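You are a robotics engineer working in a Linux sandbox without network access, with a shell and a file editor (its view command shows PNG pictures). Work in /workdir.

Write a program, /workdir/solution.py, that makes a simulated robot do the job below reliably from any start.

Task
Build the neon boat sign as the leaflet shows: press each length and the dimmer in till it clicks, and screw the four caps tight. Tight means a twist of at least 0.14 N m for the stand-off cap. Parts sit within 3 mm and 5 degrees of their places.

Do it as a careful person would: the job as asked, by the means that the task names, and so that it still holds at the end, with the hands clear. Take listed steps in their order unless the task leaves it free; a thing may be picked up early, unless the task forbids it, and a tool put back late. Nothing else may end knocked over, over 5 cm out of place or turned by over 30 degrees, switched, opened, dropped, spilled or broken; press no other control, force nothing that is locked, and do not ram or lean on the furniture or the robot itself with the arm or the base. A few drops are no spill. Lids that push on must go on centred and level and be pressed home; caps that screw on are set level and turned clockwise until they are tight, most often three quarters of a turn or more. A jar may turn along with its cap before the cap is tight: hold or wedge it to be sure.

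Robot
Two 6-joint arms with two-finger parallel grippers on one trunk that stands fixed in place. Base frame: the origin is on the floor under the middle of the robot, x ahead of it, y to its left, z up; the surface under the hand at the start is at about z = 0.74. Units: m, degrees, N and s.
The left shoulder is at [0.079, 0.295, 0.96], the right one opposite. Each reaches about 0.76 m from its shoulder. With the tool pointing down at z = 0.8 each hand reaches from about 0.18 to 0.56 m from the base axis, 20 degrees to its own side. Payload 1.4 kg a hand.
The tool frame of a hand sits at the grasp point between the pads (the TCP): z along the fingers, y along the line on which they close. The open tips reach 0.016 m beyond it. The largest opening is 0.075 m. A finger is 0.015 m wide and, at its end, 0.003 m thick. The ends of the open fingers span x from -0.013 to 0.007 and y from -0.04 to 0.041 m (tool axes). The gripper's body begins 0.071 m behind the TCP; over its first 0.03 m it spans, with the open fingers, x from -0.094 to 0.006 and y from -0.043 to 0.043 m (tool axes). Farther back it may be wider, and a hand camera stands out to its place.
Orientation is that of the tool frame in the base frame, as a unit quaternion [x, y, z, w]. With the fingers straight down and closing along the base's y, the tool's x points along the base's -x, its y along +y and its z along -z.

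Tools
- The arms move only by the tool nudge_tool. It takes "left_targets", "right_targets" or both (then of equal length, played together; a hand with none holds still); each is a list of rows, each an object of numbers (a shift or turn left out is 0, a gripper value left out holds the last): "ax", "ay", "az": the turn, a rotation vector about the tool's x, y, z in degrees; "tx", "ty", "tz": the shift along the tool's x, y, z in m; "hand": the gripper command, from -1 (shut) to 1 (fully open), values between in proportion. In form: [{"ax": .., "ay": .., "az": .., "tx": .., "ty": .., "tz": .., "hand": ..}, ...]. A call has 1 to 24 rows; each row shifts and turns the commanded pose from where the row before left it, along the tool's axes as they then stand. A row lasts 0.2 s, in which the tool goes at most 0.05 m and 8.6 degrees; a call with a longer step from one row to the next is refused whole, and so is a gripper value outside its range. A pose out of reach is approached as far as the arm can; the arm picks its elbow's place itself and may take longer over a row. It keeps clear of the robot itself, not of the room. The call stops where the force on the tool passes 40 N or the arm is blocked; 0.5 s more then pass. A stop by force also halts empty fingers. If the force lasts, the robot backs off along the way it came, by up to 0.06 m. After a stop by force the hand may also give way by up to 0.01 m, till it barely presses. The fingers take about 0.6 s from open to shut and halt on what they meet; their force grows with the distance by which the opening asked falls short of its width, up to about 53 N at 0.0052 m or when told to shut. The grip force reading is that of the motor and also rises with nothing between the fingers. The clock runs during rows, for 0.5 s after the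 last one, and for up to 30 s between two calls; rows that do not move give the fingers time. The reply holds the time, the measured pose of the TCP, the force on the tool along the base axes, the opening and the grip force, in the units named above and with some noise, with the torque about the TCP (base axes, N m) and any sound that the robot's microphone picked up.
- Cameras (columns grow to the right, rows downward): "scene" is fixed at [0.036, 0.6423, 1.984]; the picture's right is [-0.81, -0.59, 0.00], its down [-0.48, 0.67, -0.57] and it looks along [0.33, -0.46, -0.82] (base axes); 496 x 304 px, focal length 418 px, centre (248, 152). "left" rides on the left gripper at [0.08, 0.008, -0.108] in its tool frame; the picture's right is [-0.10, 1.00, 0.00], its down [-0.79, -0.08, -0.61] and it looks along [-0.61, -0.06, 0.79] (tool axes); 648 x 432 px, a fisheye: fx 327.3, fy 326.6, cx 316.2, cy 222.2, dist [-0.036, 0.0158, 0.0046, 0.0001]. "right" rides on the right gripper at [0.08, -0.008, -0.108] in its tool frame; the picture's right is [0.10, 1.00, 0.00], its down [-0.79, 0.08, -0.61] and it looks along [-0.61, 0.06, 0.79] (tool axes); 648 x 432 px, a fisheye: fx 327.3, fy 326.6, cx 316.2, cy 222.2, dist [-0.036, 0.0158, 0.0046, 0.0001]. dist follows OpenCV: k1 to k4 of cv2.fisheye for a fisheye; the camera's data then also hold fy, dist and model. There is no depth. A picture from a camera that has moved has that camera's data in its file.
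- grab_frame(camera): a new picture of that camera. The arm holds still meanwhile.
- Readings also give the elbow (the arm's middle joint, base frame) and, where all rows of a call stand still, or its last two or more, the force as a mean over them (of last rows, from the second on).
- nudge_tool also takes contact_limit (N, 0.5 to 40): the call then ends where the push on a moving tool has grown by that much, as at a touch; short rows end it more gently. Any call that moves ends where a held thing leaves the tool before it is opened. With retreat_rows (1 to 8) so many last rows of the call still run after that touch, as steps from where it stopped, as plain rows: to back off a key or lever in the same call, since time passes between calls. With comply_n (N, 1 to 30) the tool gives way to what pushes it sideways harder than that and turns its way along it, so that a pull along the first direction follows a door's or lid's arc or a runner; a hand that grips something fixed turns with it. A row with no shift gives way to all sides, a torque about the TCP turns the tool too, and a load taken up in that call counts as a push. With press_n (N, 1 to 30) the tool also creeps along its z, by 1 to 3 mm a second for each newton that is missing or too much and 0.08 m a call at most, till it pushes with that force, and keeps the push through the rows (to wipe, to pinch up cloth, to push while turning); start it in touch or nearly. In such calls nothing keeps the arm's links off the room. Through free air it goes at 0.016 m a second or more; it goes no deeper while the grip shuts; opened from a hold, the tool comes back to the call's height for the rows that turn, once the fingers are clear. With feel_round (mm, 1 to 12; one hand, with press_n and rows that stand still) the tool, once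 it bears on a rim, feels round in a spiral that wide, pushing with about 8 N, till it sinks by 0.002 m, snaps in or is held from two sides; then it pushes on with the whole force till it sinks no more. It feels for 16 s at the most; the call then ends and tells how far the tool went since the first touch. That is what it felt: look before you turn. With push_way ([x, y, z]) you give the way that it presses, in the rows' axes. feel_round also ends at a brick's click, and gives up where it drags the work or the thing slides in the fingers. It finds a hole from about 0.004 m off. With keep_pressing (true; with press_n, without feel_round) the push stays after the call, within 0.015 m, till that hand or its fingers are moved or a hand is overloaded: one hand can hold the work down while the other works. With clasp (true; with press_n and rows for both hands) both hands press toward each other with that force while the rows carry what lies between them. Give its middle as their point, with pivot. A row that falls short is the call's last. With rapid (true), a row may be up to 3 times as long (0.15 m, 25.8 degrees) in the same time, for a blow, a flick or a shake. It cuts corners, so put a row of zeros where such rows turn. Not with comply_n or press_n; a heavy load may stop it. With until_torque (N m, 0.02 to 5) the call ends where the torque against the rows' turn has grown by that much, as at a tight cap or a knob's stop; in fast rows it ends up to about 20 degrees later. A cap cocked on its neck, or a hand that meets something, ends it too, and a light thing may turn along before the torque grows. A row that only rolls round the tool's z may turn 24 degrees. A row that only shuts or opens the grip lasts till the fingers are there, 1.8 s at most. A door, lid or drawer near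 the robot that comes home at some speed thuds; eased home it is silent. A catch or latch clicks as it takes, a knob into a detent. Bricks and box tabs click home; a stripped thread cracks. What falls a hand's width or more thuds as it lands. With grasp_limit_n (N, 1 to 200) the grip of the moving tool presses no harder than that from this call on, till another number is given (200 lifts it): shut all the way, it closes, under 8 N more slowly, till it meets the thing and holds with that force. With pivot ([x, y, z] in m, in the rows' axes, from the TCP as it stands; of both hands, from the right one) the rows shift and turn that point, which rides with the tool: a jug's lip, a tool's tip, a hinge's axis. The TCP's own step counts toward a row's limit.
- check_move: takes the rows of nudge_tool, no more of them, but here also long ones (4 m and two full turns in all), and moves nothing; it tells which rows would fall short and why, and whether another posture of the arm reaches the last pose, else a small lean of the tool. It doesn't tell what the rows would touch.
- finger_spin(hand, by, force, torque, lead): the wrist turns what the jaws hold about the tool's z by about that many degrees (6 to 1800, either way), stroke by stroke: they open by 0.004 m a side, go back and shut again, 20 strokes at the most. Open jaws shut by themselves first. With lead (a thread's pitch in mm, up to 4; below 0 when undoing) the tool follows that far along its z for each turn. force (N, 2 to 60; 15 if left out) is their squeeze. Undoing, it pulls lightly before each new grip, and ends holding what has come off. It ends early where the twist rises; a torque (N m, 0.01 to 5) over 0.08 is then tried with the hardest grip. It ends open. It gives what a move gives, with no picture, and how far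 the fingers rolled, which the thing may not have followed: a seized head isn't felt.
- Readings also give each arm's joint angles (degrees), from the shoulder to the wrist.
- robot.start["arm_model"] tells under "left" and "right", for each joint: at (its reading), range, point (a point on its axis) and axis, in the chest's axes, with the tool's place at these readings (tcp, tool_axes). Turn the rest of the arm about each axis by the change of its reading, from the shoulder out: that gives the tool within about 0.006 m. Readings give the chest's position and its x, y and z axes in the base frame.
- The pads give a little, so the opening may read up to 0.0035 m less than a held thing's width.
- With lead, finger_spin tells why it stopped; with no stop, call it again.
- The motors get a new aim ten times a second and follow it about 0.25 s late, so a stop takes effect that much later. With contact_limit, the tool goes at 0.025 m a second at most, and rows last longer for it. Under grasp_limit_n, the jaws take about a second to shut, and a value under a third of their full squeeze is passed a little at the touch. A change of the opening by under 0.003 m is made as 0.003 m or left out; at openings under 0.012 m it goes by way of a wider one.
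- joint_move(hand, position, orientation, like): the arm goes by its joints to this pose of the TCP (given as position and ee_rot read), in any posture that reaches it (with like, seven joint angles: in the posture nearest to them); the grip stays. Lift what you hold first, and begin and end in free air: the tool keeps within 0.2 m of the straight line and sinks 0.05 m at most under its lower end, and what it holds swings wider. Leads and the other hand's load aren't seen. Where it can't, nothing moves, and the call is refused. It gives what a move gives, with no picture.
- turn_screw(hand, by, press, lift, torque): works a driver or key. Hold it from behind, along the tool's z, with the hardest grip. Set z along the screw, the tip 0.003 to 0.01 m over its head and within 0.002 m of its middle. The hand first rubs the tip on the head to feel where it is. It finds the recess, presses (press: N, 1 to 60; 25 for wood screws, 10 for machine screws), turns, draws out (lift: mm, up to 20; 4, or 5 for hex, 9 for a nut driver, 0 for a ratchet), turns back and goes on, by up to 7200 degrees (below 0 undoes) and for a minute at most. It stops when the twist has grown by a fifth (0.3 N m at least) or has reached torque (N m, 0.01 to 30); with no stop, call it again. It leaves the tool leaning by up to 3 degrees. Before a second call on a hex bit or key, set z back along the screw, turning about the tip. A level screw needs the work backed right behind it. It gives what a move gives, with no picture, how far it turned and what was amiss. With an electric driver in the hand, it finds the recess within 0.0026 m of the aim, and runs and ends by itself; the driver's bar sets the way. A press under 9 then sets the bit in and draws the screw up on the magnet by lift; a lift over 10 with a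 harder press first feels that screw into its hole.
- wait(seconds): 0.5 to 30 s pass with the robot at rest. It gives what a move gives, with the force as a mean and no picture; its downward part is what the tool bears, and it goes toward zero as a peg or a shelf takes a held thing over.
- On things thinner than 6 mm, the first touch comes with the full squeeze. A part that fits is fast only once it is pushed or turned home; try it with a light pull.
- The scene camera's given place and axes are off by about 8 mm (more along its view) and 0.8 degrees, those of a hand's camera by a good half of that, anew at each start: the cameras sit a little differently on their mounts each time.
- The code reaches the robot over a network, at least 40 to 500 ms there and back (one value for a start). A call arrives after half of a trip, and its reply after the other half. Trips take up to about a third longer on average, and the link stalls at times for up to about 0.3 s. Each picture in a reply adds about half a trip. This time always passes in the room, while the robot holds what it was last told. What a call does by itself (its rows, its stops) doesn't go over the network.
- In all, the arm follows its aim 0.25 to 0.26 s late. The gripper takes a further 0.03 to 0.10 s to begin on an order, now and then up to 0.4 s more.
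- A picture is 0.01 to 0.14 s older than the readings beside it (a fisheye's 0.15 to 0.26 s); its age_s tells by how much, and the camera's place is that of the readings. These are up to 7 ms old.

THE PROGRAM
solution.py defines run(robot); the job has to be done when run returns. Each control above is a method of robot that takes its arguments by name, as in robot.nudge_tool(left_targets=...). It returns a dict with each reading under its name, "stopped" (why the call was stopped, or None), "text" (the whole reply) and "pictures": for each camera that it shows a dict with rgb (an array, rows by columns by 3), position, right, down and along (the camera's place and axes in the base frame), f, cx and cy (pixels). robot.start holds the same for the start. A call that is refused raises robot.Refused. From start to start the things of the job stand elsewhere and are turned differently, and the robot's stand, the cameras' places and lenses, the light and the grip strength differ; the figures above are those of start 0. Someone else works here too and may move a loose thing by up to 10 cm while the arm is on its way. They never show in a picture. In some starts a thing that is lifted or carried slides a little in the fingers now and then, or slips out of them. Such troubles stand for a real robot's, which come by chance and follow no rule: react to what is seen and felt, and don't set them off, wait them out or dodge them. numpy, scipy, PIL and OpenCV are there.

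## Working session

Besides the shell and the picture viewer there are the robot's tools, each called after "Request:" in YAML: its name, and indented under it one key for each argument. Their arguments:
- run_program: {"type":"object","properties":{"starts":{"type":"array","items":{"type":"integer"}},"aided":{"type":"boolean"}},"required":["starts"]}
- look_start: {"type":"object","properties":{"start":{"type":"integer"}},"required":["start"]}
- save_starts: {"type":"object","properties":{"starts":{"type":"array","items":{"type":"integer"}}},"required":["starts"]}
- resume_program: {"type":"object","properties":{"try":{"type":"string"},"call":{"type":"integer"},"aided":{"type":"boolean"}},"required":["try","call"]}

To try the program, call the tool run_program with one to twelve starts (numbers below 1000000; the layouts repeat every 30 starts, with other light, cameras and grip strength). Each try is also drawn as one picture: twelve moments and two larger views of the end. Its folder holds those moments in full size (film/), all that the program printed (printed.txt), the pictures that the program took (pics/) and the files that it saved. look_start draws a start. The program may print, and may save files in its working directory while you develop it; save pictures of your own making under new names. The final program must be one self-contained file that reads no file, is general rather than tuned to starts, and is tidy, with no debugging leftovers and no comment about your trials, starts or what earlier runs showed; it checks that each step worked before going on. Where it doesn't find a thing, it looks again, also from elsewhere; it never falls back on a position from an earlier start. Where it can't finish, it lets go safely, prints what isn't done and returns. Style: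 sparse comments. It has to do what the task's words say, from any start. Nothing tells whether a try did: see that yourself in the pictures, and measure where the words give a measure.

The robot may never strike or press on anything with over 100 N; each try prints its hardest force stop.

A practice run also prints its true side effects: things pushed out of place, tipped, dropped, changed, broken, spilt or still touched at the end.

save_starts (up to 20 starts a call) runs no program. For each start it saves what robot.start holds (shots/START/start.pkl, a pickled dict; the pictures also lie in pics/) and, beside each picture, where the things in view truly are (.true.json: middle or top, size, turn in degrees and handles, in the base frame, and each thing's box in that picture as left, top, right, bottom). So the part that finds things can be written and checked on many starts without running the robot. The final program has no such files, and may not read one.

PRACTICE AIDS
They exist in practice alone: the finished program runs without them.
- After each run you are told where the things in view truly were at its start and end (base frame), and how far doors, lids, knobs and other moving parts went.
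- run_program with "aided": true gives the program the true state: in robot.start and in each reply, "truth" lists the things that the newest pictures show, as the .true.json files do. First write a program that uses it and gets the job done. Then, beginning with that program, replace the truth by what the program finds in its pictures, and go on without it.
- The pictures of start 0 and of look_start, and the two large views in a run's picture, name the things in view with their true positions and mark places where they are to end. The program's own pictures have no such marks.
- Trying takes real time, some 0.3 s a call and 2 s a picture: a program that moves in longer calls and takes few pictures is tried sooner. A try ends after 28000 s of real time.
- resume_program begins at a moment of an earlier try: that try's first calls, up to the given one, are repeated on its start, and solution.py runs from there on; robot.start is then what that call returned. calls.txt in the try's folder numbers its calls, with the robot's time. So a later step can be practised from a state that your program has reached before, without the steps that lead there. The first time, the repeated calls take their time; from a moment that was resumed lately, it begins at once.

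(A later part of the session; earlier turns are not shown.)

```bash
cd /workdir; wc -l src/*; cat src/10_geom.py src/20_shapes.py
```

```text
  164 src/10_geom.py
  152 src/20_shapes.py
  400 src/30_vision.py
  280 src/40_arm.py
  146 src/50_bench.py
  235 src/60_plan.py
  115 src/70_hands.py
  256 src/80_work.py
   56 src/90_job.py
 1804 total
"""Builds the neon boat sign with two arms, working from the hand cameras."""
import functools

import cv2
import numpy as np
from scipy.spatial.transform import Rotation

TABLE_Z = 0.74
BOARD_Z = 0.7665
UP = np.array([0.0, 0.0, 1.0])
DOWN = np.diag([-1.0, 1.0, -1.0])
SIDE = {'left': 1, 'right': -1}


class Trouble(Exception):
    """A step did not work out; it may be tried again."""


# ---------------------------------------------------------------- geometry

def pose(rot=None, pos=(0.0, 0.0, 0.0)):
    rot, pos = np.eye(3) if rot is None else np.asarray(rot), np.asarray(pos, float)
    out = np.zeros(np.broadcast_shapes(rot.shape[:-2], pos.shape[:-1]) + (4, 4))
    out[..., :3, :3], out[..., :3, 3], out[..., 3, 3] = rot, pos, 1
    return out


def turn(axis, degrees):
    a = np.radians(degrees)
    i, j = (axis + 1) % 3, (axis + 2) % 3
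    out = np.zeros(np.shape(a) + (3, 3))
    out[..., axis, axis] = 1
    out[..., i, i] = out[..., j, j] = np.cos(a)
    out[..., j, i], out[..., i, j] = np.sin(a), -np.sin(a)
    return out


def inv(m):
    rot = np.swapaxes(m[..., :3, :3], -1, -2)
    return pose(rot, -(rot @ m[..., :3, 3:])[..., 0])


def apply(m, points):
    points = np.asarray(points, float)
    if m.ndim == 2:
        return points @ m[:3, :3].T + m[:3, 3]
    return points @ np.swapaxes(m[..., :3, :3], -1, -2) + m[..., None, :3, 3]


def twist(x):
    return pose(Rotation.from_rotvec(x[3:]).as_matrix(), x[:3])


def untwist(m):
    return np.concatenate([m[..., :3, 3], Rotation.from_matrix(m[..., :3, :3]).as_rotvec()], -1)


def shifted(m, offset):
    out = np.array(m)
    out[..., :3, 3] += offset
    return out


def flat_pose(x, y, z, yaw):
    return pose(turn(2, yaw), np.stack(np.broadcast_arrays(x, y, z), -1))


def yaw_of(m):
    return np.degrees(np.arctan2(m[..., 1, 0], m[..., 0, 0]))


def unit(v):
    return v / np.maximum(np.linalg.norm(v, axis=-1, keepdims=True), 1e-12)


def norm(v):
    return np.linalg.norm(v, axis=-1)


def angle_between(a, b):
    return np.degrees(np.arccos(np.clip(np.sum(unit(a) * unit(b), -1), -1, 1)))


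def blend(a, b, count):
    """Poses on the straight way from a to b, without a."""
    t = np.arange(1, count + 1)[:, None] / count
    spin = untwist(inv(a) @ b)[3:]
    return pose(a[:3, :3] @ Rotation.from_rotvec(spin * t).as_matrix(), a[:3, 3] + t * (b[:3, 3] - a[:3, 3]))


def grid(*axes):
    return np.stack(np.meshgrid(*axes, indexing='ij'), -1).reshape(-1, len(axes))


# ---------------------------------------------------------------- kinematics

JOINT_AXES = (2, 1, 1, 1, 2, 0)
LINKS = ((0.02, 0, 0), (0, 0, 0.264), (0.245, 0, 0.06), (0.0741, 0, 0), (0, 0, 0))
FLANGE = pose([[0, 0, 1], [0, 1, 0], [-1, 0, 0]], (0.1663, 0, -0.044))
LINK_MASSES = ((1, 1.47, (0, 0, 0.13)), (2, 0.98, (0.12, 0, 0.055)), (3, 0.47, (0.055, 0, 0.03)),
               (4, 0.4, (0, 0, 0)), (5, 0.75, (0.07, 0, -0.01)))


def arm_root(hand):
    return np.array([0.06, 0.3 * SIDE[hand], 0.96])


def link_frames(hand, q):
    frames = [pose(turn(2, q[..., 0]), arm_root(hand))]
    for j in range(1, 6):
        frames.append(frames[-1] @ pose(turn(JOINT_AXES[j], q[..., j]), LINKS[j - 1]))
    return frames


def forward(hand, q):
    return link_frames(hand, q)[-1] @ FLANGE


def inverse(hand, m):
    """Joint angles for tool poses; NaN where the arm is too short."""
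    rot = m[..., :3, :3]
    wrist = m[..., :3, 3] - 0.1663 * rot[..., 2] - 0.044 * rot[..., 0] - arm_root(hand)
    q1 = np.degrees(np.arctan2(wrist[..., 1], wrist[..., 0]))
    local = turn(2, -q1) @ rot
    q5 = np.degrees(np.arcsin(np.clip(local[..., 1, 2], -1, 1)))
    pitch = np.arctan2(-local[..., 2, 2], local[..., 0, 2])
    rest = turn(2, -q5) @ turn(1, -np.degrees(pitch)) @ local
    q6 = np.degrees(np.arctan2(rest[..., 2, 1], rest[..., 1, 1]))
    out = np.hypot(wrist[..., 0], wrist[..., 1]) - 0.02 - 0.0741 * np.cos(pitch)
    high = wrist[..., 2] + 0.0741 * np.sin(pitch)
    a, b, d = 0.264, np.hypot(0.245, 0.06), np.hypot(out, high)
    with np.errstate(invalid='ignore'):
        q2 = np.degrees(np.arctan2(out, high) - np.arccos((a * a + d * d - b * b) / (2 * a * d)))
        q3 = np.degrees(np.pi / 2 - np.arccos((a * a + b * b - d * d) / (2 * a * b)) + np.arctan2(0.06, 0.245))
    return np.stack([q1, q2, q3, np.degrees(pitch) - q2 - q3, q5, q6], -1)


def jacobian(hand, q, point=None):
    """Rows: shift of the point (m) and turn (rad) for one radian of each joint."""
    frames = link_frames(hand, q)
    point = (frames[-1] @ FLANGE)[..., :3, 3] if point is None else point
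    axes = [f[..., :3, a] for f, a in zip(frames, JOINT_AXES)]
    return np.stack([np.concatenate([np.cross(a, point - f[..., :3, 3]), a], -1) for a, f in zip(axes, frames)], -1)


def weight_torque(hand, q):
    frames = link_frames(hand, q)
    torque, mass, moment = np.zeros(np.shape(q)), 0.0, 0.0
    for j, m, centre in LINK_MASSES[::-1]:
        mass += m
        moment = moment + m * (frames[j][..., :3, :3] @ np.array(centre, float) + frames[j][..., :3, 3])
        lever, axis = moment - mass * frames[j][..., :3, 3], frames[j][..., :3, JOINT_AXES[j]]
        torque[..., j] = 9.81 * (lever[..., 0] * axis[..., 1] - lever[..., 1] * axis[..., 0])
    return torque


def read_joints(hand, reply):
    """Joint readings, sharpened by the finer reading of the tool's position."""
    j, side = reply[hand + '_joint angles'], SIDE[hand]
    q = np.array([-side * j[0], j[1], j[3] - 90, j[4], side * (j[5] - 90), -side * j[6]])
    jac = np.radians(jacobian(hand, q)[:3])
    miss = np.array(reply[hand + '_position']) - forward(hand, q)[:3, 3]
    return q + jac.T @ np.linalg.solve(jac @ jac.T + np.eye(3) * 0.002 ** 2, miss)

# ---------------------------------------------------------------- the kit (mm; board: x right, y up)

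MM = 0.001
BOARD_HALF = np.array([0.18, 0.135])
CLIP_HEIGHT, SEAT_HEIGHT = 0.0105, 0.002
D_SECTION = np.array([(-6, 4.5), (-6, 0), (-2, 0), (2, 0), (6, 0), (6, 4.5)]
                     + [(6 * np.cos(a), 9 + 6 * np.sin(a)) for a in np.linspace(0, np.pi, 9)]) * MM


def resample(line, step):
    run = np.concatenate([[0], np.cumsum(norm(np.diff(line, axis=0)))])
    at = np.linspace(0, run[-1], max(int(round(run[-1] / step)), 1) + 1)
    return np.stack([np.interp(at, run, column) for column in line.T], 1)


def filleted(corners, radius):
    corners = np.array(corners, float)
    out = [corners[0]]
    for a, b, c in zip(corners, corners[1:], corners[2:]):
        u, v = unit(a - b), unit(c - b)
        half = np.arccos(u @ v) / 2
        centre = b + unit(u + v) * radius / np.sin(half)
        spokes = [b + w * radius / np.tan(half) - centre for w in (u, v)]
        out += list(centre + radius * unit(np.linspace(*spokes, 16)))
    return np.array(out + [corners[-1]])


def tangents(line):
    return unit(np.gradient(line, axis=0))


def sweep(line, section):
    across = np.cross(UP, tangents(line))
    return line[:, None] + across[:, None] * section[:, :1] + UP * section[:, 1:]


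class Shape:
    """A solid made of rings, resting on z = 0, with the line along which it can be gripped."""

    def __init__(self, name, colour, rings, line, width, turns=(0,)):
        self.name, self.colour, self.rings, self.line, self.width, self.turns = name, colour, rings, line, width, turns
        self.points = rings.reshape(-1, 3)
        self.height, self.radius = self.points[:, 2].max(), norm(self.points[:, :2]).max()
        self.upright, self.on_side, self.core = self, None, rings[2:-2].mean(1)
        along, around = np.diff(rings, axis=0), np.roll(rings, -1, 1) - rings
        faces = unit(np.cross(around[:-1] + around[1:], along + np.roll(along, -1, 1)))
        edges = [(rings[:-1] + along / 2, along, faces, np.roll(faces, 1, 1))]
        for end, sign in ((0, -1), (-1, 1)):
            lid = np.broadcast_to(sign * unit(along[end].mean(0)), faces[end].shape)
            edges.append((rings[end] + around[end] / 2, around[end], faces[end], lid))
        self.edges = [np.concatenate([e[i].reshape(-1, 3) for e in edges]) for i in range(4)]
        self.end = np.repeat([0, 1, 2], [e[0].size // 3 for e in edges])

    def outline(self, eye):
        """Points of the silhouette seen from the eye, the outward directions there, and the end that each is on."""
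        at, along, first, second = self.edges
        rim = np.sum((eye - at) * first, 1) * np.sum((eye - at) * second, 1) < 0
        at, out = at[rim], unit(np.cross(along[rim], eye - at[rim]))
        out *= np.sign(np.sum(out * (first + second)[rim], 1, keepdims=True))
        core = self.core - eye
        free = np.all(norm(core) ** 2 - (unit(at + 0.0015 * out - eye) @ core.T) ** 2 > 0.006 ** 2, 1)
        return at[free], out[free], self.end[rim][free]

    def squashed(self, grasp, scale):
        """The shape as it looks when it gives between the pads."""
        rings = apply(grasp, apply(inv(grasp), self.rings) * (1, scale, 1))
        return Shape(self.name, self.colour, rings, self.line, self.width)


def make_length(name, colour, path, turns=(0,)):
    line = resample(np.c_[path, np.zeros(len(path))] * MM, 0.004)
    shape = Shape(name, colour, sweep(line, D_SECTION), line, 0.012, turns)
    if len(path) == 2:
        foot_to_the_left = pose(turn(0, 90), (0, 0.0075, 0.006))
        shape.on_side = Shape(name, colour, apply(foot_to_the_left, shape.rings), line, 0.015)
        shape.on_side.upright = shape
    return shape


def make_straight(name, colour, length):
    return make_length(name, colour, [(-length / 2, 0), (length / 2, 0)], (0, 180))


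def make_dimmer():
    line = np.linspace((-0.025, 0, 0), (0.025, 0, 0), 13)
    section = resample(np.array([(-13, 0), (13, 0), (13, 15), (-13, 15), (-13, 0)]) * MM, 0.0041)[:-1]
    return Shape('dimmer', 'grey', sweep(line, section), line, 0.026, (0, 180))


class Cap(Shape):
    def __init__(self):
        rim = turn(2, np.arange(0, 360, 7.5)) @ (0.0121, 0, 0)
        super().__init__('cap', 'steel', rim + np.linspace(0, 0.0125, 3)[:, None, None] * UP, np.zeros((1, 3)), 0.025)

    def outline(self, eye):
        """Only the light top has a clear edge."""
        rim = self.rings[-1]
        return rim, unit(np.cross(np.cross(UP, rim), eye - rim)), np.zeros(len(rim))

    def squashed(self, grasp, scale):
        return self


class Place:
    """Where a part belongs on the board, and the clips that take it."""

    def __init__(self, shape, x, y, clips=(), yaw=0):
        self.shape, self.seat = shape, flat_pose(x * MM, y * MM, SEAT_HEIGHT, yaw)
        self.clips, self.state = np.reshape(clips, (-1, 2)) * MM, 'empty'


def make_places():
    """The leaflet's steps, in their order."""
    u, a = np.linspace(-58, 58, 117), np.linspace(0, np.pi, 90)
    wave = make_length('wave', 'blue', np.c_[u, 4.9 * np.sin(u * np.pi / 29)], (0, 180))
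    hull = make_length('hull', 'red', filleted([(-82, 15), (-56, -15), (56, -15), (82, 15)], 18))
    jib = make_length('jib', 'green', filleted([(28, 44), (-34, -44), (28, -44)], 9))
    mainsail = make_length('mainsail', 'pink', filleted([(-32, 49), (38, -49), (-32, -49)], 9))
    sun = make_length('sun', 'orange', np.c_[40 * np.cos(a), 40 * np.sin(a) - 20])
    gull = make_length('gull', 'white', filleted([(-24, 7.5), (0, -8), (24, 7.5)], 9))
    cap = Cap()
    return [Place(wave, -70, -108, [(-29, 0), (29, 0)]), Place(wave, 70, -108, [(-29, 0), (29, 0)]),
            Place(hull, -60, -59, [(-42, -15), (42, -15)]),
            Place(make_straight('deck line', 'white', 104), -60, -41, [(-34.5, 0), (34.5, 0)]),
            Place(make_straight('mast', 'white', 140), -60, 48, [(-49, 0), (30.5, 0)], 90),
            Place(make_straight('pennant', 'red', 36), -25, 113, [(0, 0)]),
            Place(jib, -114, 32, [(17.5, 28.5), (6, -44)]),
            Place(mainsail, -2, 37, [(-19.5, 31.5), (-7.5, -49)]),
            Place(make_straight('horizon', 'purple', 112), 108, -22, [(-28, 0), (28, 0)]),
            Place(sun, 108, 16, [(-30, 6.7), (30, 6.7)]),
            Place(make_straight('long gleam', 'yellow', 72), 108, -50, [(-24.5, 0), (24.5, 0)]),
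            Place(make_straight('short gleam', 'yellow', 40), 108, -78, [(0, 0)]),
            Place(gull, 52, 100.5, [(-14.6, 1), (14.6, 1)]), Place(gull, 112, 74.4, [(-14.6, 1), (14.6, 1)]),
            Place(make_dimmer(), -150, 58, [(0, 0)], 90)] + [Place(cap, x, y) for x, y in grid((160, -160), (-115, 115))]


# ---------------------------------------------------------------- the hand (tool frame)

MOUNT = {'left': pose(Rotation.from_matrix([[-0.0972, -0.7871, -0.6091], [0.9953, -0.0768, -0.0596],
                                            [0.0002, -0.6121, 0.7908]]).as_matrix(), (0.0798, 0.0079, -0.1073)),
         'right': pose(Rotation.from_matrix([[0.0978, -0.787, -0.6091], [0.9952, 0.0773, 0.06],
                                             [-0.0002, -0.6121, 0.7908]]).as_matrix(), (0.0799, -0.0079, -0.1073))}
FINGER_CORNERS = np.array([
    [(5.94, 0, 16), (6.41, 2.37, 16), (6.41, 7.23, -11.49), (6.51, 23.21, -50), (-4.49, -0.82, 16), (-46.71, 1.56, -31.18)],
    [(5.25, 0, 16), (6.62, 2.87, 16), (6.34, 7.87, -11.12), (6.62, 23.69, -50), (-4.43, -0.13, 16), (-46.81, 2.18, -31.08)]]) * MM
FINGER_RINGS = np.array([[(6.4, 0, z), (6.4, thick, z), (back, thick, z), (back, 0, z)] for z, thick, back in
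                         ((16, 2.7, -4.5), (-11.3, 7.6, -29), (-31, 15.6, -47), (-50, 23.5, -52), (-71, 24, -52))]) * MM
WIDE_OPEN = 0.075


def finger(points, side, opening):
    return (points + np.array([0, opening / 2, 0])) * np.array([1, side, 1])
```

```bash
cd /workdir; cat src/30_vision.py
```

```text
# ---------------------------------------------------------------- pictures

TABLE_RGB = np.array([76.0, 130.0, 102.0])
COLOURS = {  # hue from, to; saturation from, to; least brightness
    'table': (136, 168, 0.27, 0.54, 35), 'red': (-14, 15, 0.48, 1, 65), 'orange': (16, 41, 0.55, 1, 115),
    'yellow': (43, 72, 0.42, 1, 100), 'green': (105, 141, 0.54, 1, 65), 'blue': (196, 225, 0.58, 1, 85),
    'purple': (255, 298, 0.35, 1, 75), 'pink': (310, 348, 0.22, 0.75, 100), 'white': (0, 360, 0, 0.22, 135),
    'steel': (0, 360, 0, 0.2, 98), 'grey': (0, 360, 0, 0.2, 72), 'floor': (195, 235, 0.25, 0.7, 45)}


def sample(image, at):
    at = np.asarray(at, np.float32)
    return cv2.remap(image, at[..., 0], at[..., 1], cv2.INTER_LINEAR)


def disc(radius):
    return cv2.getStructuringElement(cv2.MORPH_ELLIPSE, (2 * radius + 1,) * 2)


def table_gain(rgb, otherwise):
    """Channel gains that give the green table top its usual colour."""
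    pixels = rgb[:340:3, ::3].reshape(-1, 3).astype(float)
    r, g, b = pixels.T
    green = (g > 1.35 * r) & (g < 2.2 * r) & (g > 1.1 * b) & (g < 1.55 * b) & (g > 60)
    return TABLE_RGB / np.median(pixels[green], 0) if green.sum() > 600 else otherwise


class Picture:
    def __init__(self, shot, gain, mount, opening):
        self.focal, self.centre = np.array([shot['f'], shot['fy']]), np.array([shot['cx'], shot['cy']])
        self.dist, self.opening, self.masks = shot['dist'], opening, {}
        self.rgb = cv2.GaussianBlur(shot['rgb'].astype(np.float32), (0, 0), 0.7) * gain.astype(np.float32)
        self.hsv = cv2.cvtColor(self.rgb, cv2.COLOR_RGB2HSV)
        self.camera = self.tool = None
        self.set_mount(mount)

    def set_mount(self, mount):
        self.mount = mount
        clear = np.zeros(self.rgb.shape[:2], np.uint8)
        cv2.circle(clear, tuple(int(c) for c in self.centre), int(1.07 * self.focal[0]), 1, -1)
        slides = grid((0.008, -0.05), np.linspace(-0.062, 0.062, 5), (-0.052, -0.09))
        solids = [slides] + [finger(FINGER_RINGS[i:i + 2].reshape(-1, 3), side, self.opening)
                             for side in (1, -1) for i in range(3)]
        for solid in solids:
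            cv2.fillConvexPoly(clear, cv2.convexHull(self.project(apply(inv(mount), solid)).astype(np.int32)), 0)
        self.clear = cv2.erode(clear, disc(4), borderValue=0).astype(np.float32)

    def place(self, tool):
        self.tool, self.camera = tool, tool @ self.mount

    def project(self, points):
        off = np.maximum(norm(points[..., :2]), 1e-9)
        angle = np.minimum(np.arctan2(off, points[..., 2]), 1.5)
        bent = angle * np.polyval([*self.dist[::-1], 1], angle ** 2)
        return points[..., :2] * (bent / off)[..., None] * self.focal + self.centre

    def mask(self, colour, shade=0.0):
        """One where the picture has this colour, and the given value where it has it in shade."""
        if (colour, shade) not in self.masks:
            low, high, pale, strong, dim = COLOURS[colour]
            hue, saturation, value = np.moveaxis(self.hsv, -1, 0)
            tinted = ((hue - low) % 360 <= high - low) & (saturation >= pale) & (saturation <= strong)
            self.masks[colour, shade] = np.float32(tinted * np.maximum(value >= dim, shade * (value >= 0.56 * dim)))
        return self.masks[colour, shade]

    def pixels(self, frame, points):
        return self.project(apply(inv(self.camera) @ frame, points))


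def plane_points(half, step, z=0.0):
    x, y = (np.arange(-h, h + step / 2, step) for h in half)
    return np.stack(np.broadcast_arrays(x, y[:, None], z), -1)


# ---------------------------------------------------------------- fitting models to edges

def profiles(picture, to_camera, points, across, reach):
    """Pixel rows across the given points, in half-pixel steps, and a pixel's size at each."""
    at, across = apply(to_camera, points), across @ to_camera[:3, :3].T
    size = norm(at) / picture.focal[0]
    steps = np.arange(-2 * reach, 2 * reach + 1) / 2
    return picture.project(at[:, None] + (across * size[:, None])[:, None] * steps[:, None]), size, steps


def summit(strength, choice, steps):
    rows, best = np.arange(len(choice)), choice.argmax(1).clip(2, len(steps) - 3)
    a, b, c = (strength[rows, best + d] for d in (-2, 0, 2))
    return steps[best] + np.clip(0.5 * (a - c) / np.minimum(a - 2 * b + c, -1e-6), -0.75, 0.75), choice[rows, best]


def measure_edges(picture, to_camera, points, across, reach, inside, clear):
    """Finds, across each point, where a mask ends. Gives offsets (px), pixel sizes, found and visible."""
    at, size, steps = profiles(picture, to_camera, points, across, reach + 3)
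    rgb, member, free = sample(picture.rgb, at), sample(inside, at), sample(clear, at)
    strength, steps = norm(rgb[:, 6:-2] - rgb[:, 2:-6]), steps[4:-4]
    gate = (member[:, :-8] - member[:, 8:]).clip(0) * free[:, :-8] * free[:, 8:]
    offset, score = summit(strength, np.minimum(strength, 30 + strength / 4) * gate * (1 - 0.3 * (steps / reach) ** 2), steps)
    return offset, size, score > 10, free[:, len(steps) // 2:len(steps) // 2 + 9].min(1) > 0.5


def measure_lines(picture, to_camera, points, across, reach, widths, clear):
    """The same for thin light lines of the given apparent widths."""
    at, size, steps = profiles(picture, to_camera, points, across, reach + 14)
    grey, free = sample(picture.rgb, at).min(-1), sample(clear, at)
    half = np.clip(np.rint(widths / size), 2, 11).astype(int)[:, None]
    rows, columns = np.arange(len(points))[:, None], np.arange(24, len(steps) - 24)
    left, right = grey[rows, columns - 2 * half], grey[rows, columns + 2 * half]
    strength = sum(grey[rows, columns + k * (half // 2)] for k in (-1, 0, 1)) / 3 - (left + right) / 2
    gate = (abs(left - right) < 0.5 * strength) * free[rows, columns - 2 * half] * free[rows, columns + 2 * half]
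    offset, score = summit(strength, np.minimum(strength, 20 + strength / 4) * gate, steps[columns])
    visible = (free[:, len(steps) // 2] > 0.5) & (widths / size > 1.2)
    return offset, size, (score > 11) & visible, visible


class Fit:
    """Refines a pose on measured edges. The guess is trusted as far as the spreads (m, degrees) about the pivot say.
    Glare may move all edges outward alike, by about the swell (px)."""

    def __init__(self, measure, guess, spreads, reaches, pivot=(0, 0, 0), start=None, swell=0.001):
        prior = np.diag(1 / np.r_[spreads[:3], np.radians(spreads[3:]), swell] ** 2)
        about = pose(None, pivot)
        self.pose = guess if start is None else start
        for reach in reaches:
            points, across, offset, size, found, visible, trust = (np.concatenate(c) for c in zip(*measure(self.pose, reach)))
            jac = (np.c_[across, np.cross(points - pivot, across), size] / size[:, None])[found]
            away, step = np.r_[untwist(inv(guess @ about) @ self.pose @ about), 0], np.zeros(7)
            for scale in (reach, reach / 2, reach / 4, reach / 4):
                weight = trust[found] / (1 + ((offset[found] - jac @ step) / scale) ** 2) ** 2
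                information = jac.T @ (jac * weight[:, None])
                step = np.linalg.solve(information + prior, jac.T @ (weight * offset[found]) - prior @ away)
            self.pose = self.pose @ about @ twist(step[:6]) @ inv(about)
        miss = np.full(len(offset), 9.0)
        miss[found] = abs(offset[found] - jac @ step)
        self.count, self.visible = int((miss < 1.2).sum()), int((visible | found).sum())
        self.share = self.count / max(self.visible, 1)
        self.misfit = np.mean(np.minimum(miss[visible | found], 2) ** 2) if self.visible else 4.0
        self.information, self.covariance = information[:6, :6], np.linalg.inv(information + prior)[:6, :6]
        self.swell=step[6] #dbg
        self.surprise = (away + step) @ prior @ (away + step)


def shape_edges(picture, frame, shape, reach, clear=None, trust=1.0):
    to_camera = inv(picture.camera) @ frame
    points, across, _ = shape.outline(inv(to_camera)[:3, 3])
    clear = picture.clear if clear is None else clear
    shade = 0.0 if shape.name == 'cap' else 0.7 if frame[2, 3] < TABLE_Z + 0.012 else 0.45
    found = measure_edges(picture, to_camera, points, across, reach, picture.mask(shape.colour, shade), clear)
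    return points, across, *found, np.full(len(points), trust)


def fit_shape(picture, shape, guess, spreads, reaches, pivot=(0, 0, 0), start=None):
    return Fit(lambda frame, reach: [shape_edges(picture, frame, shape, reach)], guess, spreads, reaches, pivot, start, 0.5)


def fit_mount(hand, pictures):
    """Finds the camera's true place on the hand from the outline of the fingers."""
    def outline(picture):
        points, across = [], []
        for corners, side in zip(FINGER_CORNERS, (SIDE[hand], -SIDE[hand])):
            c = finger(corners, side, picture.opening)
            for a, b, count, ends in ((0, 1, 2, 0.3), (1, 2, 7, 0.1), (2, 3, 10, 0.12), (5, 4, 14, 0.08)):
                at = c[a] + np.linspace(ends, 1 - ends, count)[:, None] * (c[b] - c[a])
                points.append(at)
                across.append(side * unit(np.cross(c[b] - c[a], at - eye)))
        return np.concatenate(points), np.concatenate(across)

    def backdrop(picture):
        return picture.mask('table') + picture.mask('floor') * (picture.hsv[..., 2] > 80)

    def measure(to_camera, reach):
        for p, (points, across) in zip(pictures, outlines):
            found = measure_edges(p, to_camera, points, across, reach, 1 - backdrop(p), np.ones_like(p.clear))
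            yield points, across, *found, np.ones(len(points))

    eye, nominal = MOUNT[hand][:3, 3], inv(MOUNT[hand])
    outlines = [outline(p) for p in pictures]
    sideways = np.arange(-10.5, 11, 1.5)
    shifts, score = grid(sideways, sideways, np.arange(-24, 25, 3)) @ nominal[:3, :3] * MM, 0
    for p, (points, across) in zip(pictures, outlines):
        outer, inner = (sample(backdrop(p), p.project(apply(nominal, points + side * across + shifts[:, None])))
                        for side in (MM, -MM))
        score = score + (outer - inner).sum(1)
    fit = Fit(measure, nominal, (0.006,) * 3 + (0.35,) * 3, (6, 4, 3, 3), eye,
              nominal @ pose(None, shifts[score.argmax()]))
    log('mount',hand,fit.count,fit.share,np.sqrt(np.diag(fit.covariance))*S6,untwist(fit.pose@MOUNT[hand])*S6) #dbg
    return inv(fit.pose) if fit.count > 80 else None


# ---------------------------------------------------------------- seeing the board

def printed_lines(places):
    lines = [apply(p.seat, p.shape.line[1:-1]) * (1, 1, 0) for p in places if p.state == 'empty' and p.shape.width < 0.013]
    lines = [resample(line, 0.005) for line in lines] or [np.zeros((2, 3))]
    return np.concatenate(lines), np.concatenate([tangents(line) for line in lines])


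def board_rim():
    t = np.linspace(-0.95, 0.95, 30)
    sides = [(np.c_[t, t * 0 + s], (0, s, 0)) for s in (1, -1)] + [(np.c_[t * 0 + s, t], (s, 0, 0)) for s in (1, -1)]
    points = np.concatenate([at * (BOARD_HALF - 0.0005) for at, _ in sides])
    return np.c_[points, np.zeros(len(points))], np.repeat([out for _, out in sides], len(t), 0).astype(float)


def covered(picture, solids):
    """The picture's clear pixels, less those behind the given (pose, shape) pairs."""
    clear = picture.clear.astype(np.uint8)
    for frame, shape in solids:
        rings = picture.pixels(frame, shape.rings).astype(np.int32)
        for pair in zip(rings, rings[1:]):
            cv2.fillConvexPoly(clear, cv2.convexHull(np.concatenate(pair)), 0)
    return cv2.erode(clear, disc(2)).astype(np.float32)


def fit_board(picture, places, guess, spreads, reaches, held=(), start=None):
    lines, along = printed_lines(places)
    rim, outward = board_rim()
    seated = [p for p in places if p.state == 'seated' and p.shape.width < 0.013]
    clear = covered(picture, held)
    bare = covered(picture, [*held, *[(guess @ p.seat, p.shape) for p in places if p.state != 'empty']])

    def measure(frame, reach):
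        to_camera = inv(picture.camera) @ frame
        eye = inv(to_camera)[:3, 3]
        across = unit(np.cross(along, lines - eye))
        widths = 0.003 * abs(np.sum(across * np.cross(UP, along), 1))
        yield lines, across, *measure_lines(picture, to_camera, lines, across, reach, widths, bare), np.full(len(lines), 2.0)
        far = np.sum((eye - rim) * outward, 1) < 0
        across = unit(np.cross(np.cross(UP, outward), eye - rim))[far]
        found = measure_edges(picture, to_camera, rim[far], across, reach, 1 - picture.mask('table'), bare)
        yield rim[far], across, *found, np.full(far.sum(), 0.4)
        for p in seated:
            points, across, *found = shape_edges(picture, frame @ p.seat, p.shape, reach, clear, 0.4)
            yield apply(p.seat, points), across @ p.seat[:3, :3].T, *found

    return Fit(measure, guess, spreads, reaches, apply(inv(guess), picture.tool[:3, 3]), start)


def best_match(image, anchors, patterns, weights):
    """Lays each pattern of weighted points (in cells) at each anchor; gives the best score and anchor of each."""
    flat = np.array([1, image.shape[1]])
    anchors, patterns = np.rint(anchors).astype(int), np.rint(patterns).astype(int)
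    scores = np.array([image.take((anchors @ flat)[:, None] + p, mode='clip') @ np.float32(weights) for p in patterns @ flat])
    return scores.max(1), anchors[scores.argmax(1)]


def spun(points, yaws):
    return apply(pose(turn(2, np.asarray(yaws, float))), points)[..., :2]


def align_board(picture, places, guess):
    """Slides, turns and scales the pattern of lines and parts till it lies on the picture."""
    step, half = 0.002, np.array([0.28, 0.24])
    at = picture.pixels(guess, plane_points(half, step))
    light = cv2.morphologyEx(sample(picture.hsv[..., 2], at), cv2.MORPH_TOPHAT, disc(5))
    image = cv2.GaussianBlur(np.minimum(light, 30) * sample(picture.clear, at), (0, 0), 1.3)
    points = np.concatenate([apply(p.seat, p.shape.line[::2]) for p in places])
    scales, yaws = grid(np.arange(0.88, 1.13, 0.04), np.arange(-6, 7, 2)).T
    scores, cells = best_match(image, half / step + grid(*[np.arange(-24, 25, 2)] * 2),
                               spun(points, yaws) * scales[:, None, None] / step, np.ones(len(points)))
    best, eye = scores.argmax(), apply(inv(guess), picture.camera[:3, 3])
    return guess @ pose(turn(2, yaws[best]), eye + (np.r_[cells[best] * step - half, 0] - eye) / scales[best])


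def find_board_near(picture, places, guesses):
    fits = [fit_board(picture, places, align_board(picture, places, g), (0.03,) * 3 + (5,) * 3, (10, 8, 6, 4, 3, 3))
            for g in guesses]
    best = max(fits, key=lambda f: f.count)
    return best if best.count > 90 and best.share > 0.6 else None


def search_board(picture, places):
    """Looks for the board anywhere on the table; gives its fit or None."""
    step, half, middle = 0.012, np.array([0.48, 0.66]), flat_pose(0.45, 0, BOARD_Z, 0)
    at = picture.pixels(middle, plane_points(half, step))
    dark = ((picture.hsv[..., 2] < 85) & (picture.mask('table') + picture.mask('floor') == 0)).astype(np.float32)
    image = sample(cv2.blur((dark - picture.mask('table')) * picture.clear, (7, 7)), at)
    points, yaws = plane_points((0.21, 0.165), 0.03).reshape(-1, 3), np.arange(0, 180, 5)
    outside = (abs(points[:, :2]) - BOARD_HALF).max(1)
    scores, cells = best_match(image, grid(np.arange(20, 61), np.arange(20, 91)), spun(points, yaws) / step,
                               -np.sign(outside.round(3)))
    crosswise = abs((yaws - yaws[scores.argmax()]) % 180 - 90) < 45
    for best in (scores.argmax(), np.where(crosswise, scores, -np.inf).argmax()):
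        fit = find_board_near(picture, places, [middle @ flat_pose(*cells[best] * step - half, 0, yaws[best] + about)
                                                for about in (0, 180)])
        if fit:
            return fit
    return None


# ---------------------------------------------------------------- seeing the parts

TABLE = flat_pose(0.5, 0, TABLE_Z, 0)
TABLE_HALF, CELL = (0.42, 0.84), 0.003
RESTING = (0.02, 0.02, 0.004, 0.3, 0.3, 20)


class Thing:
    """A loose part: from how far away it was seen, and the places that it has been found not to fit."""

    def __init__(self, shape, frame, distance=0.6):
        self.shape, self.pose, self.distance = shape, on_table(frame), distance
        self.foot_known, self.misfits = False, []


def on_table(frame):
    return flat_pose(*frame[:2, 3], TABLE_Z, yaw_of(frame))


@functools.cache
def pattern(shape):
    """Points on a part (weight 1) and around it (negative), from the middle of its line, for a number of yaws."""
    points = plane_points((shape.radius + 0.012,) * 2, 0.002).reshape(-1, 3)
    away = norm(points[:, None] - shape.line).min(1) - shape.width / 2
    if shape.width > 0.025:
        away = np.maximum(away, abs(points[:, 0]) - shape.line[-1, 0])
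    inside, around = points[away < -0.001][::5], points[abs(away - 0.009) < 0.002][::5]
    anchor = shape.line[len(shape.line) // 2]
    yaws = np.arange(0, 1 if len(shape.line) == 1 else 360 // len(shape.turns), 7.5)
    return (yaws, spun(anchor[None], yaws)[:, 0], spun(np.r_[inside, around] - anchor, yaws) / CELL,
            np.r_[np.ones(len(inside)), np.full(len(around), -0.5)])


def fit_resting(picture, shape, guess, reaches=(8, 5, 3, 3)):
    """Fits a part on the table in each way that it may rest: on its foot, or, if straight, on either side."""
    guess, shape = on_table(guess), shape.upright
    ways = [(shape, guess)]
    if shape.on_side:
        ways += [(shape.on_side, guess @ pose(turn(2, half))) for half in (0, 180)]
    return [(s, fit_shape(picture, s, g, RESTING, reaches)) for s, g in ways]


def likeliest(ways):
    return min(ways, key=lambda way: way[1].misfit)


def shows_crease(picture, shape, frame):
    """Whether a length on its side has the sharp edge of its foot where this pose puts it."""
    to_camera, edge = inv(picture.camera) @ frame, shape.line[1:-1] + (0, 0.0075, 0.012)
    across = unit(np.cross(inv(to_camera)[:3, 3] - edge, (1, 0, 0)))
    light = np.median(sample(picture.rgb.sum(-1), profiles(picture, to_camera, edge, across, 3)[0]), 0)
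    log('  crease %.2f'%np.log(light[:-6] / light[6:]).max()) #dbg
    return (light[:-6] / light[6:]).max() > 1.25


def top_view(picture, height):
    """Where the cells of the table top lie in the picture, and which of them it shows well."""
    points = apply(shifted(TABLE, height * UP), plane_points(TABLE_HALF, CELL))
    at = picture.pixels(np.eye(4), points)
    rays = picture.camera[:3, 3] - points
    distance = norm(rays)
    return at, sample(picture.clear, at) * (distance < 0.6) * (rays[..., 2] > 0.4 * distance)


def find_parts(picture, shapes, skip):
    """The parts that the picture shows whole, outside the cells to be skipped."""
    at, clear = top_view(picture, 0.008)
    table, things = sample(picture.mask('table'), at) * clear, []
    for colour in sorted({s.colour for s in shapes} - {'white'}):
        kinds = [s for s in shapes if s.colour == colour or (s.colour, colour) == ('white', 'grey')]
        member = sample(picture.mask(colour), at) * clear * ~skip
        image = np.float32(member - table)
        blobs = cv2.morphologyEx(np.uint8(member > 0.5), cv2.MORPH_OPEN, np.ones((2, 2), np.uint8))
        count, labels, boxes, _ = cv2.connectedComponentsWithStats(blobs)
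        for label in range(1, count):
            x, y, w, h, area = boxes[label]
            if area > 1500 or table[max(y - 3, 0):y + h + 3, max(x - 3, 0):x + w + 3].sum() < 2 * (w + h):
                continue
            blob = cv2.dilate(np.uint8(labels[y:y + h, x:x + w] == label), disc(1))
            cells = np.argwhere(blob)[:, ::-1] + (x, y)
            for _ in range(3):
                thing = (image[cells[:, 1], cells[:, 0]] > 0.5).sum() > 20 and match_blob(picture, kinds, image, cells)
                if not thing:
                    break
                things.append(thing)
                line = apply(inv(TABLE) @ thing.pose, thing.shape.line)[:, :2]
                cells = cells[norm(cells[:, None] * CELL - TABLE_HALF - line).min(1) > thing.shape.width / 2 + 0.012]
    return things


def match_blob(picture, kinds, image, cells):
    """Explains a blob, or a piece of it, by the kind of part that fits best."""
    matches = []
    for shape in kinds:
        yaws, anchors, points, weights = pattern(shape)
        scores, at = best_match(image, cells[::1 + len(cells) // 150], points, weights)
        best = scores.argmax()
        if scores[best] > 0.55 * abs(weights).sum():
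            matches.append((scores[best], shape, TABLE @ flat_pose(*at[best] * CELL - TABLE_HALF - anchors[best], 0, yaws[best])))
    for _, shape, guess in sorted(matches, key=lambda m: -m[0])[:2]:
        shape, fit = likeliest(fit_resting(picture, shape, guess))
        if is_whole(picture, shape, fit.pose) and abs(fit.pose[2, 3] - TABLE_Z) < 0.009:
            return Thing(shape, fit.pose, norm(fit.pose[:3, 3] - picture.camera[:3, 3]))
    return None


def is_whole(picture, shape, frame):
    """Whether the part's outline shows all round, at both its ends too."""
    _, _, offset, _, found, _, _ = shape_edges(picture, frame, shape, 3)
    good, end = found & (abs(offset) < 1.5), shape.outline(apply(inv(frame), picture.camera[:3, 3]))[2]
    return good.mean() > 0.7 and all(good[end == e].sum() >= 0.55 * (end == e).sum() for e in (1, 2))
```

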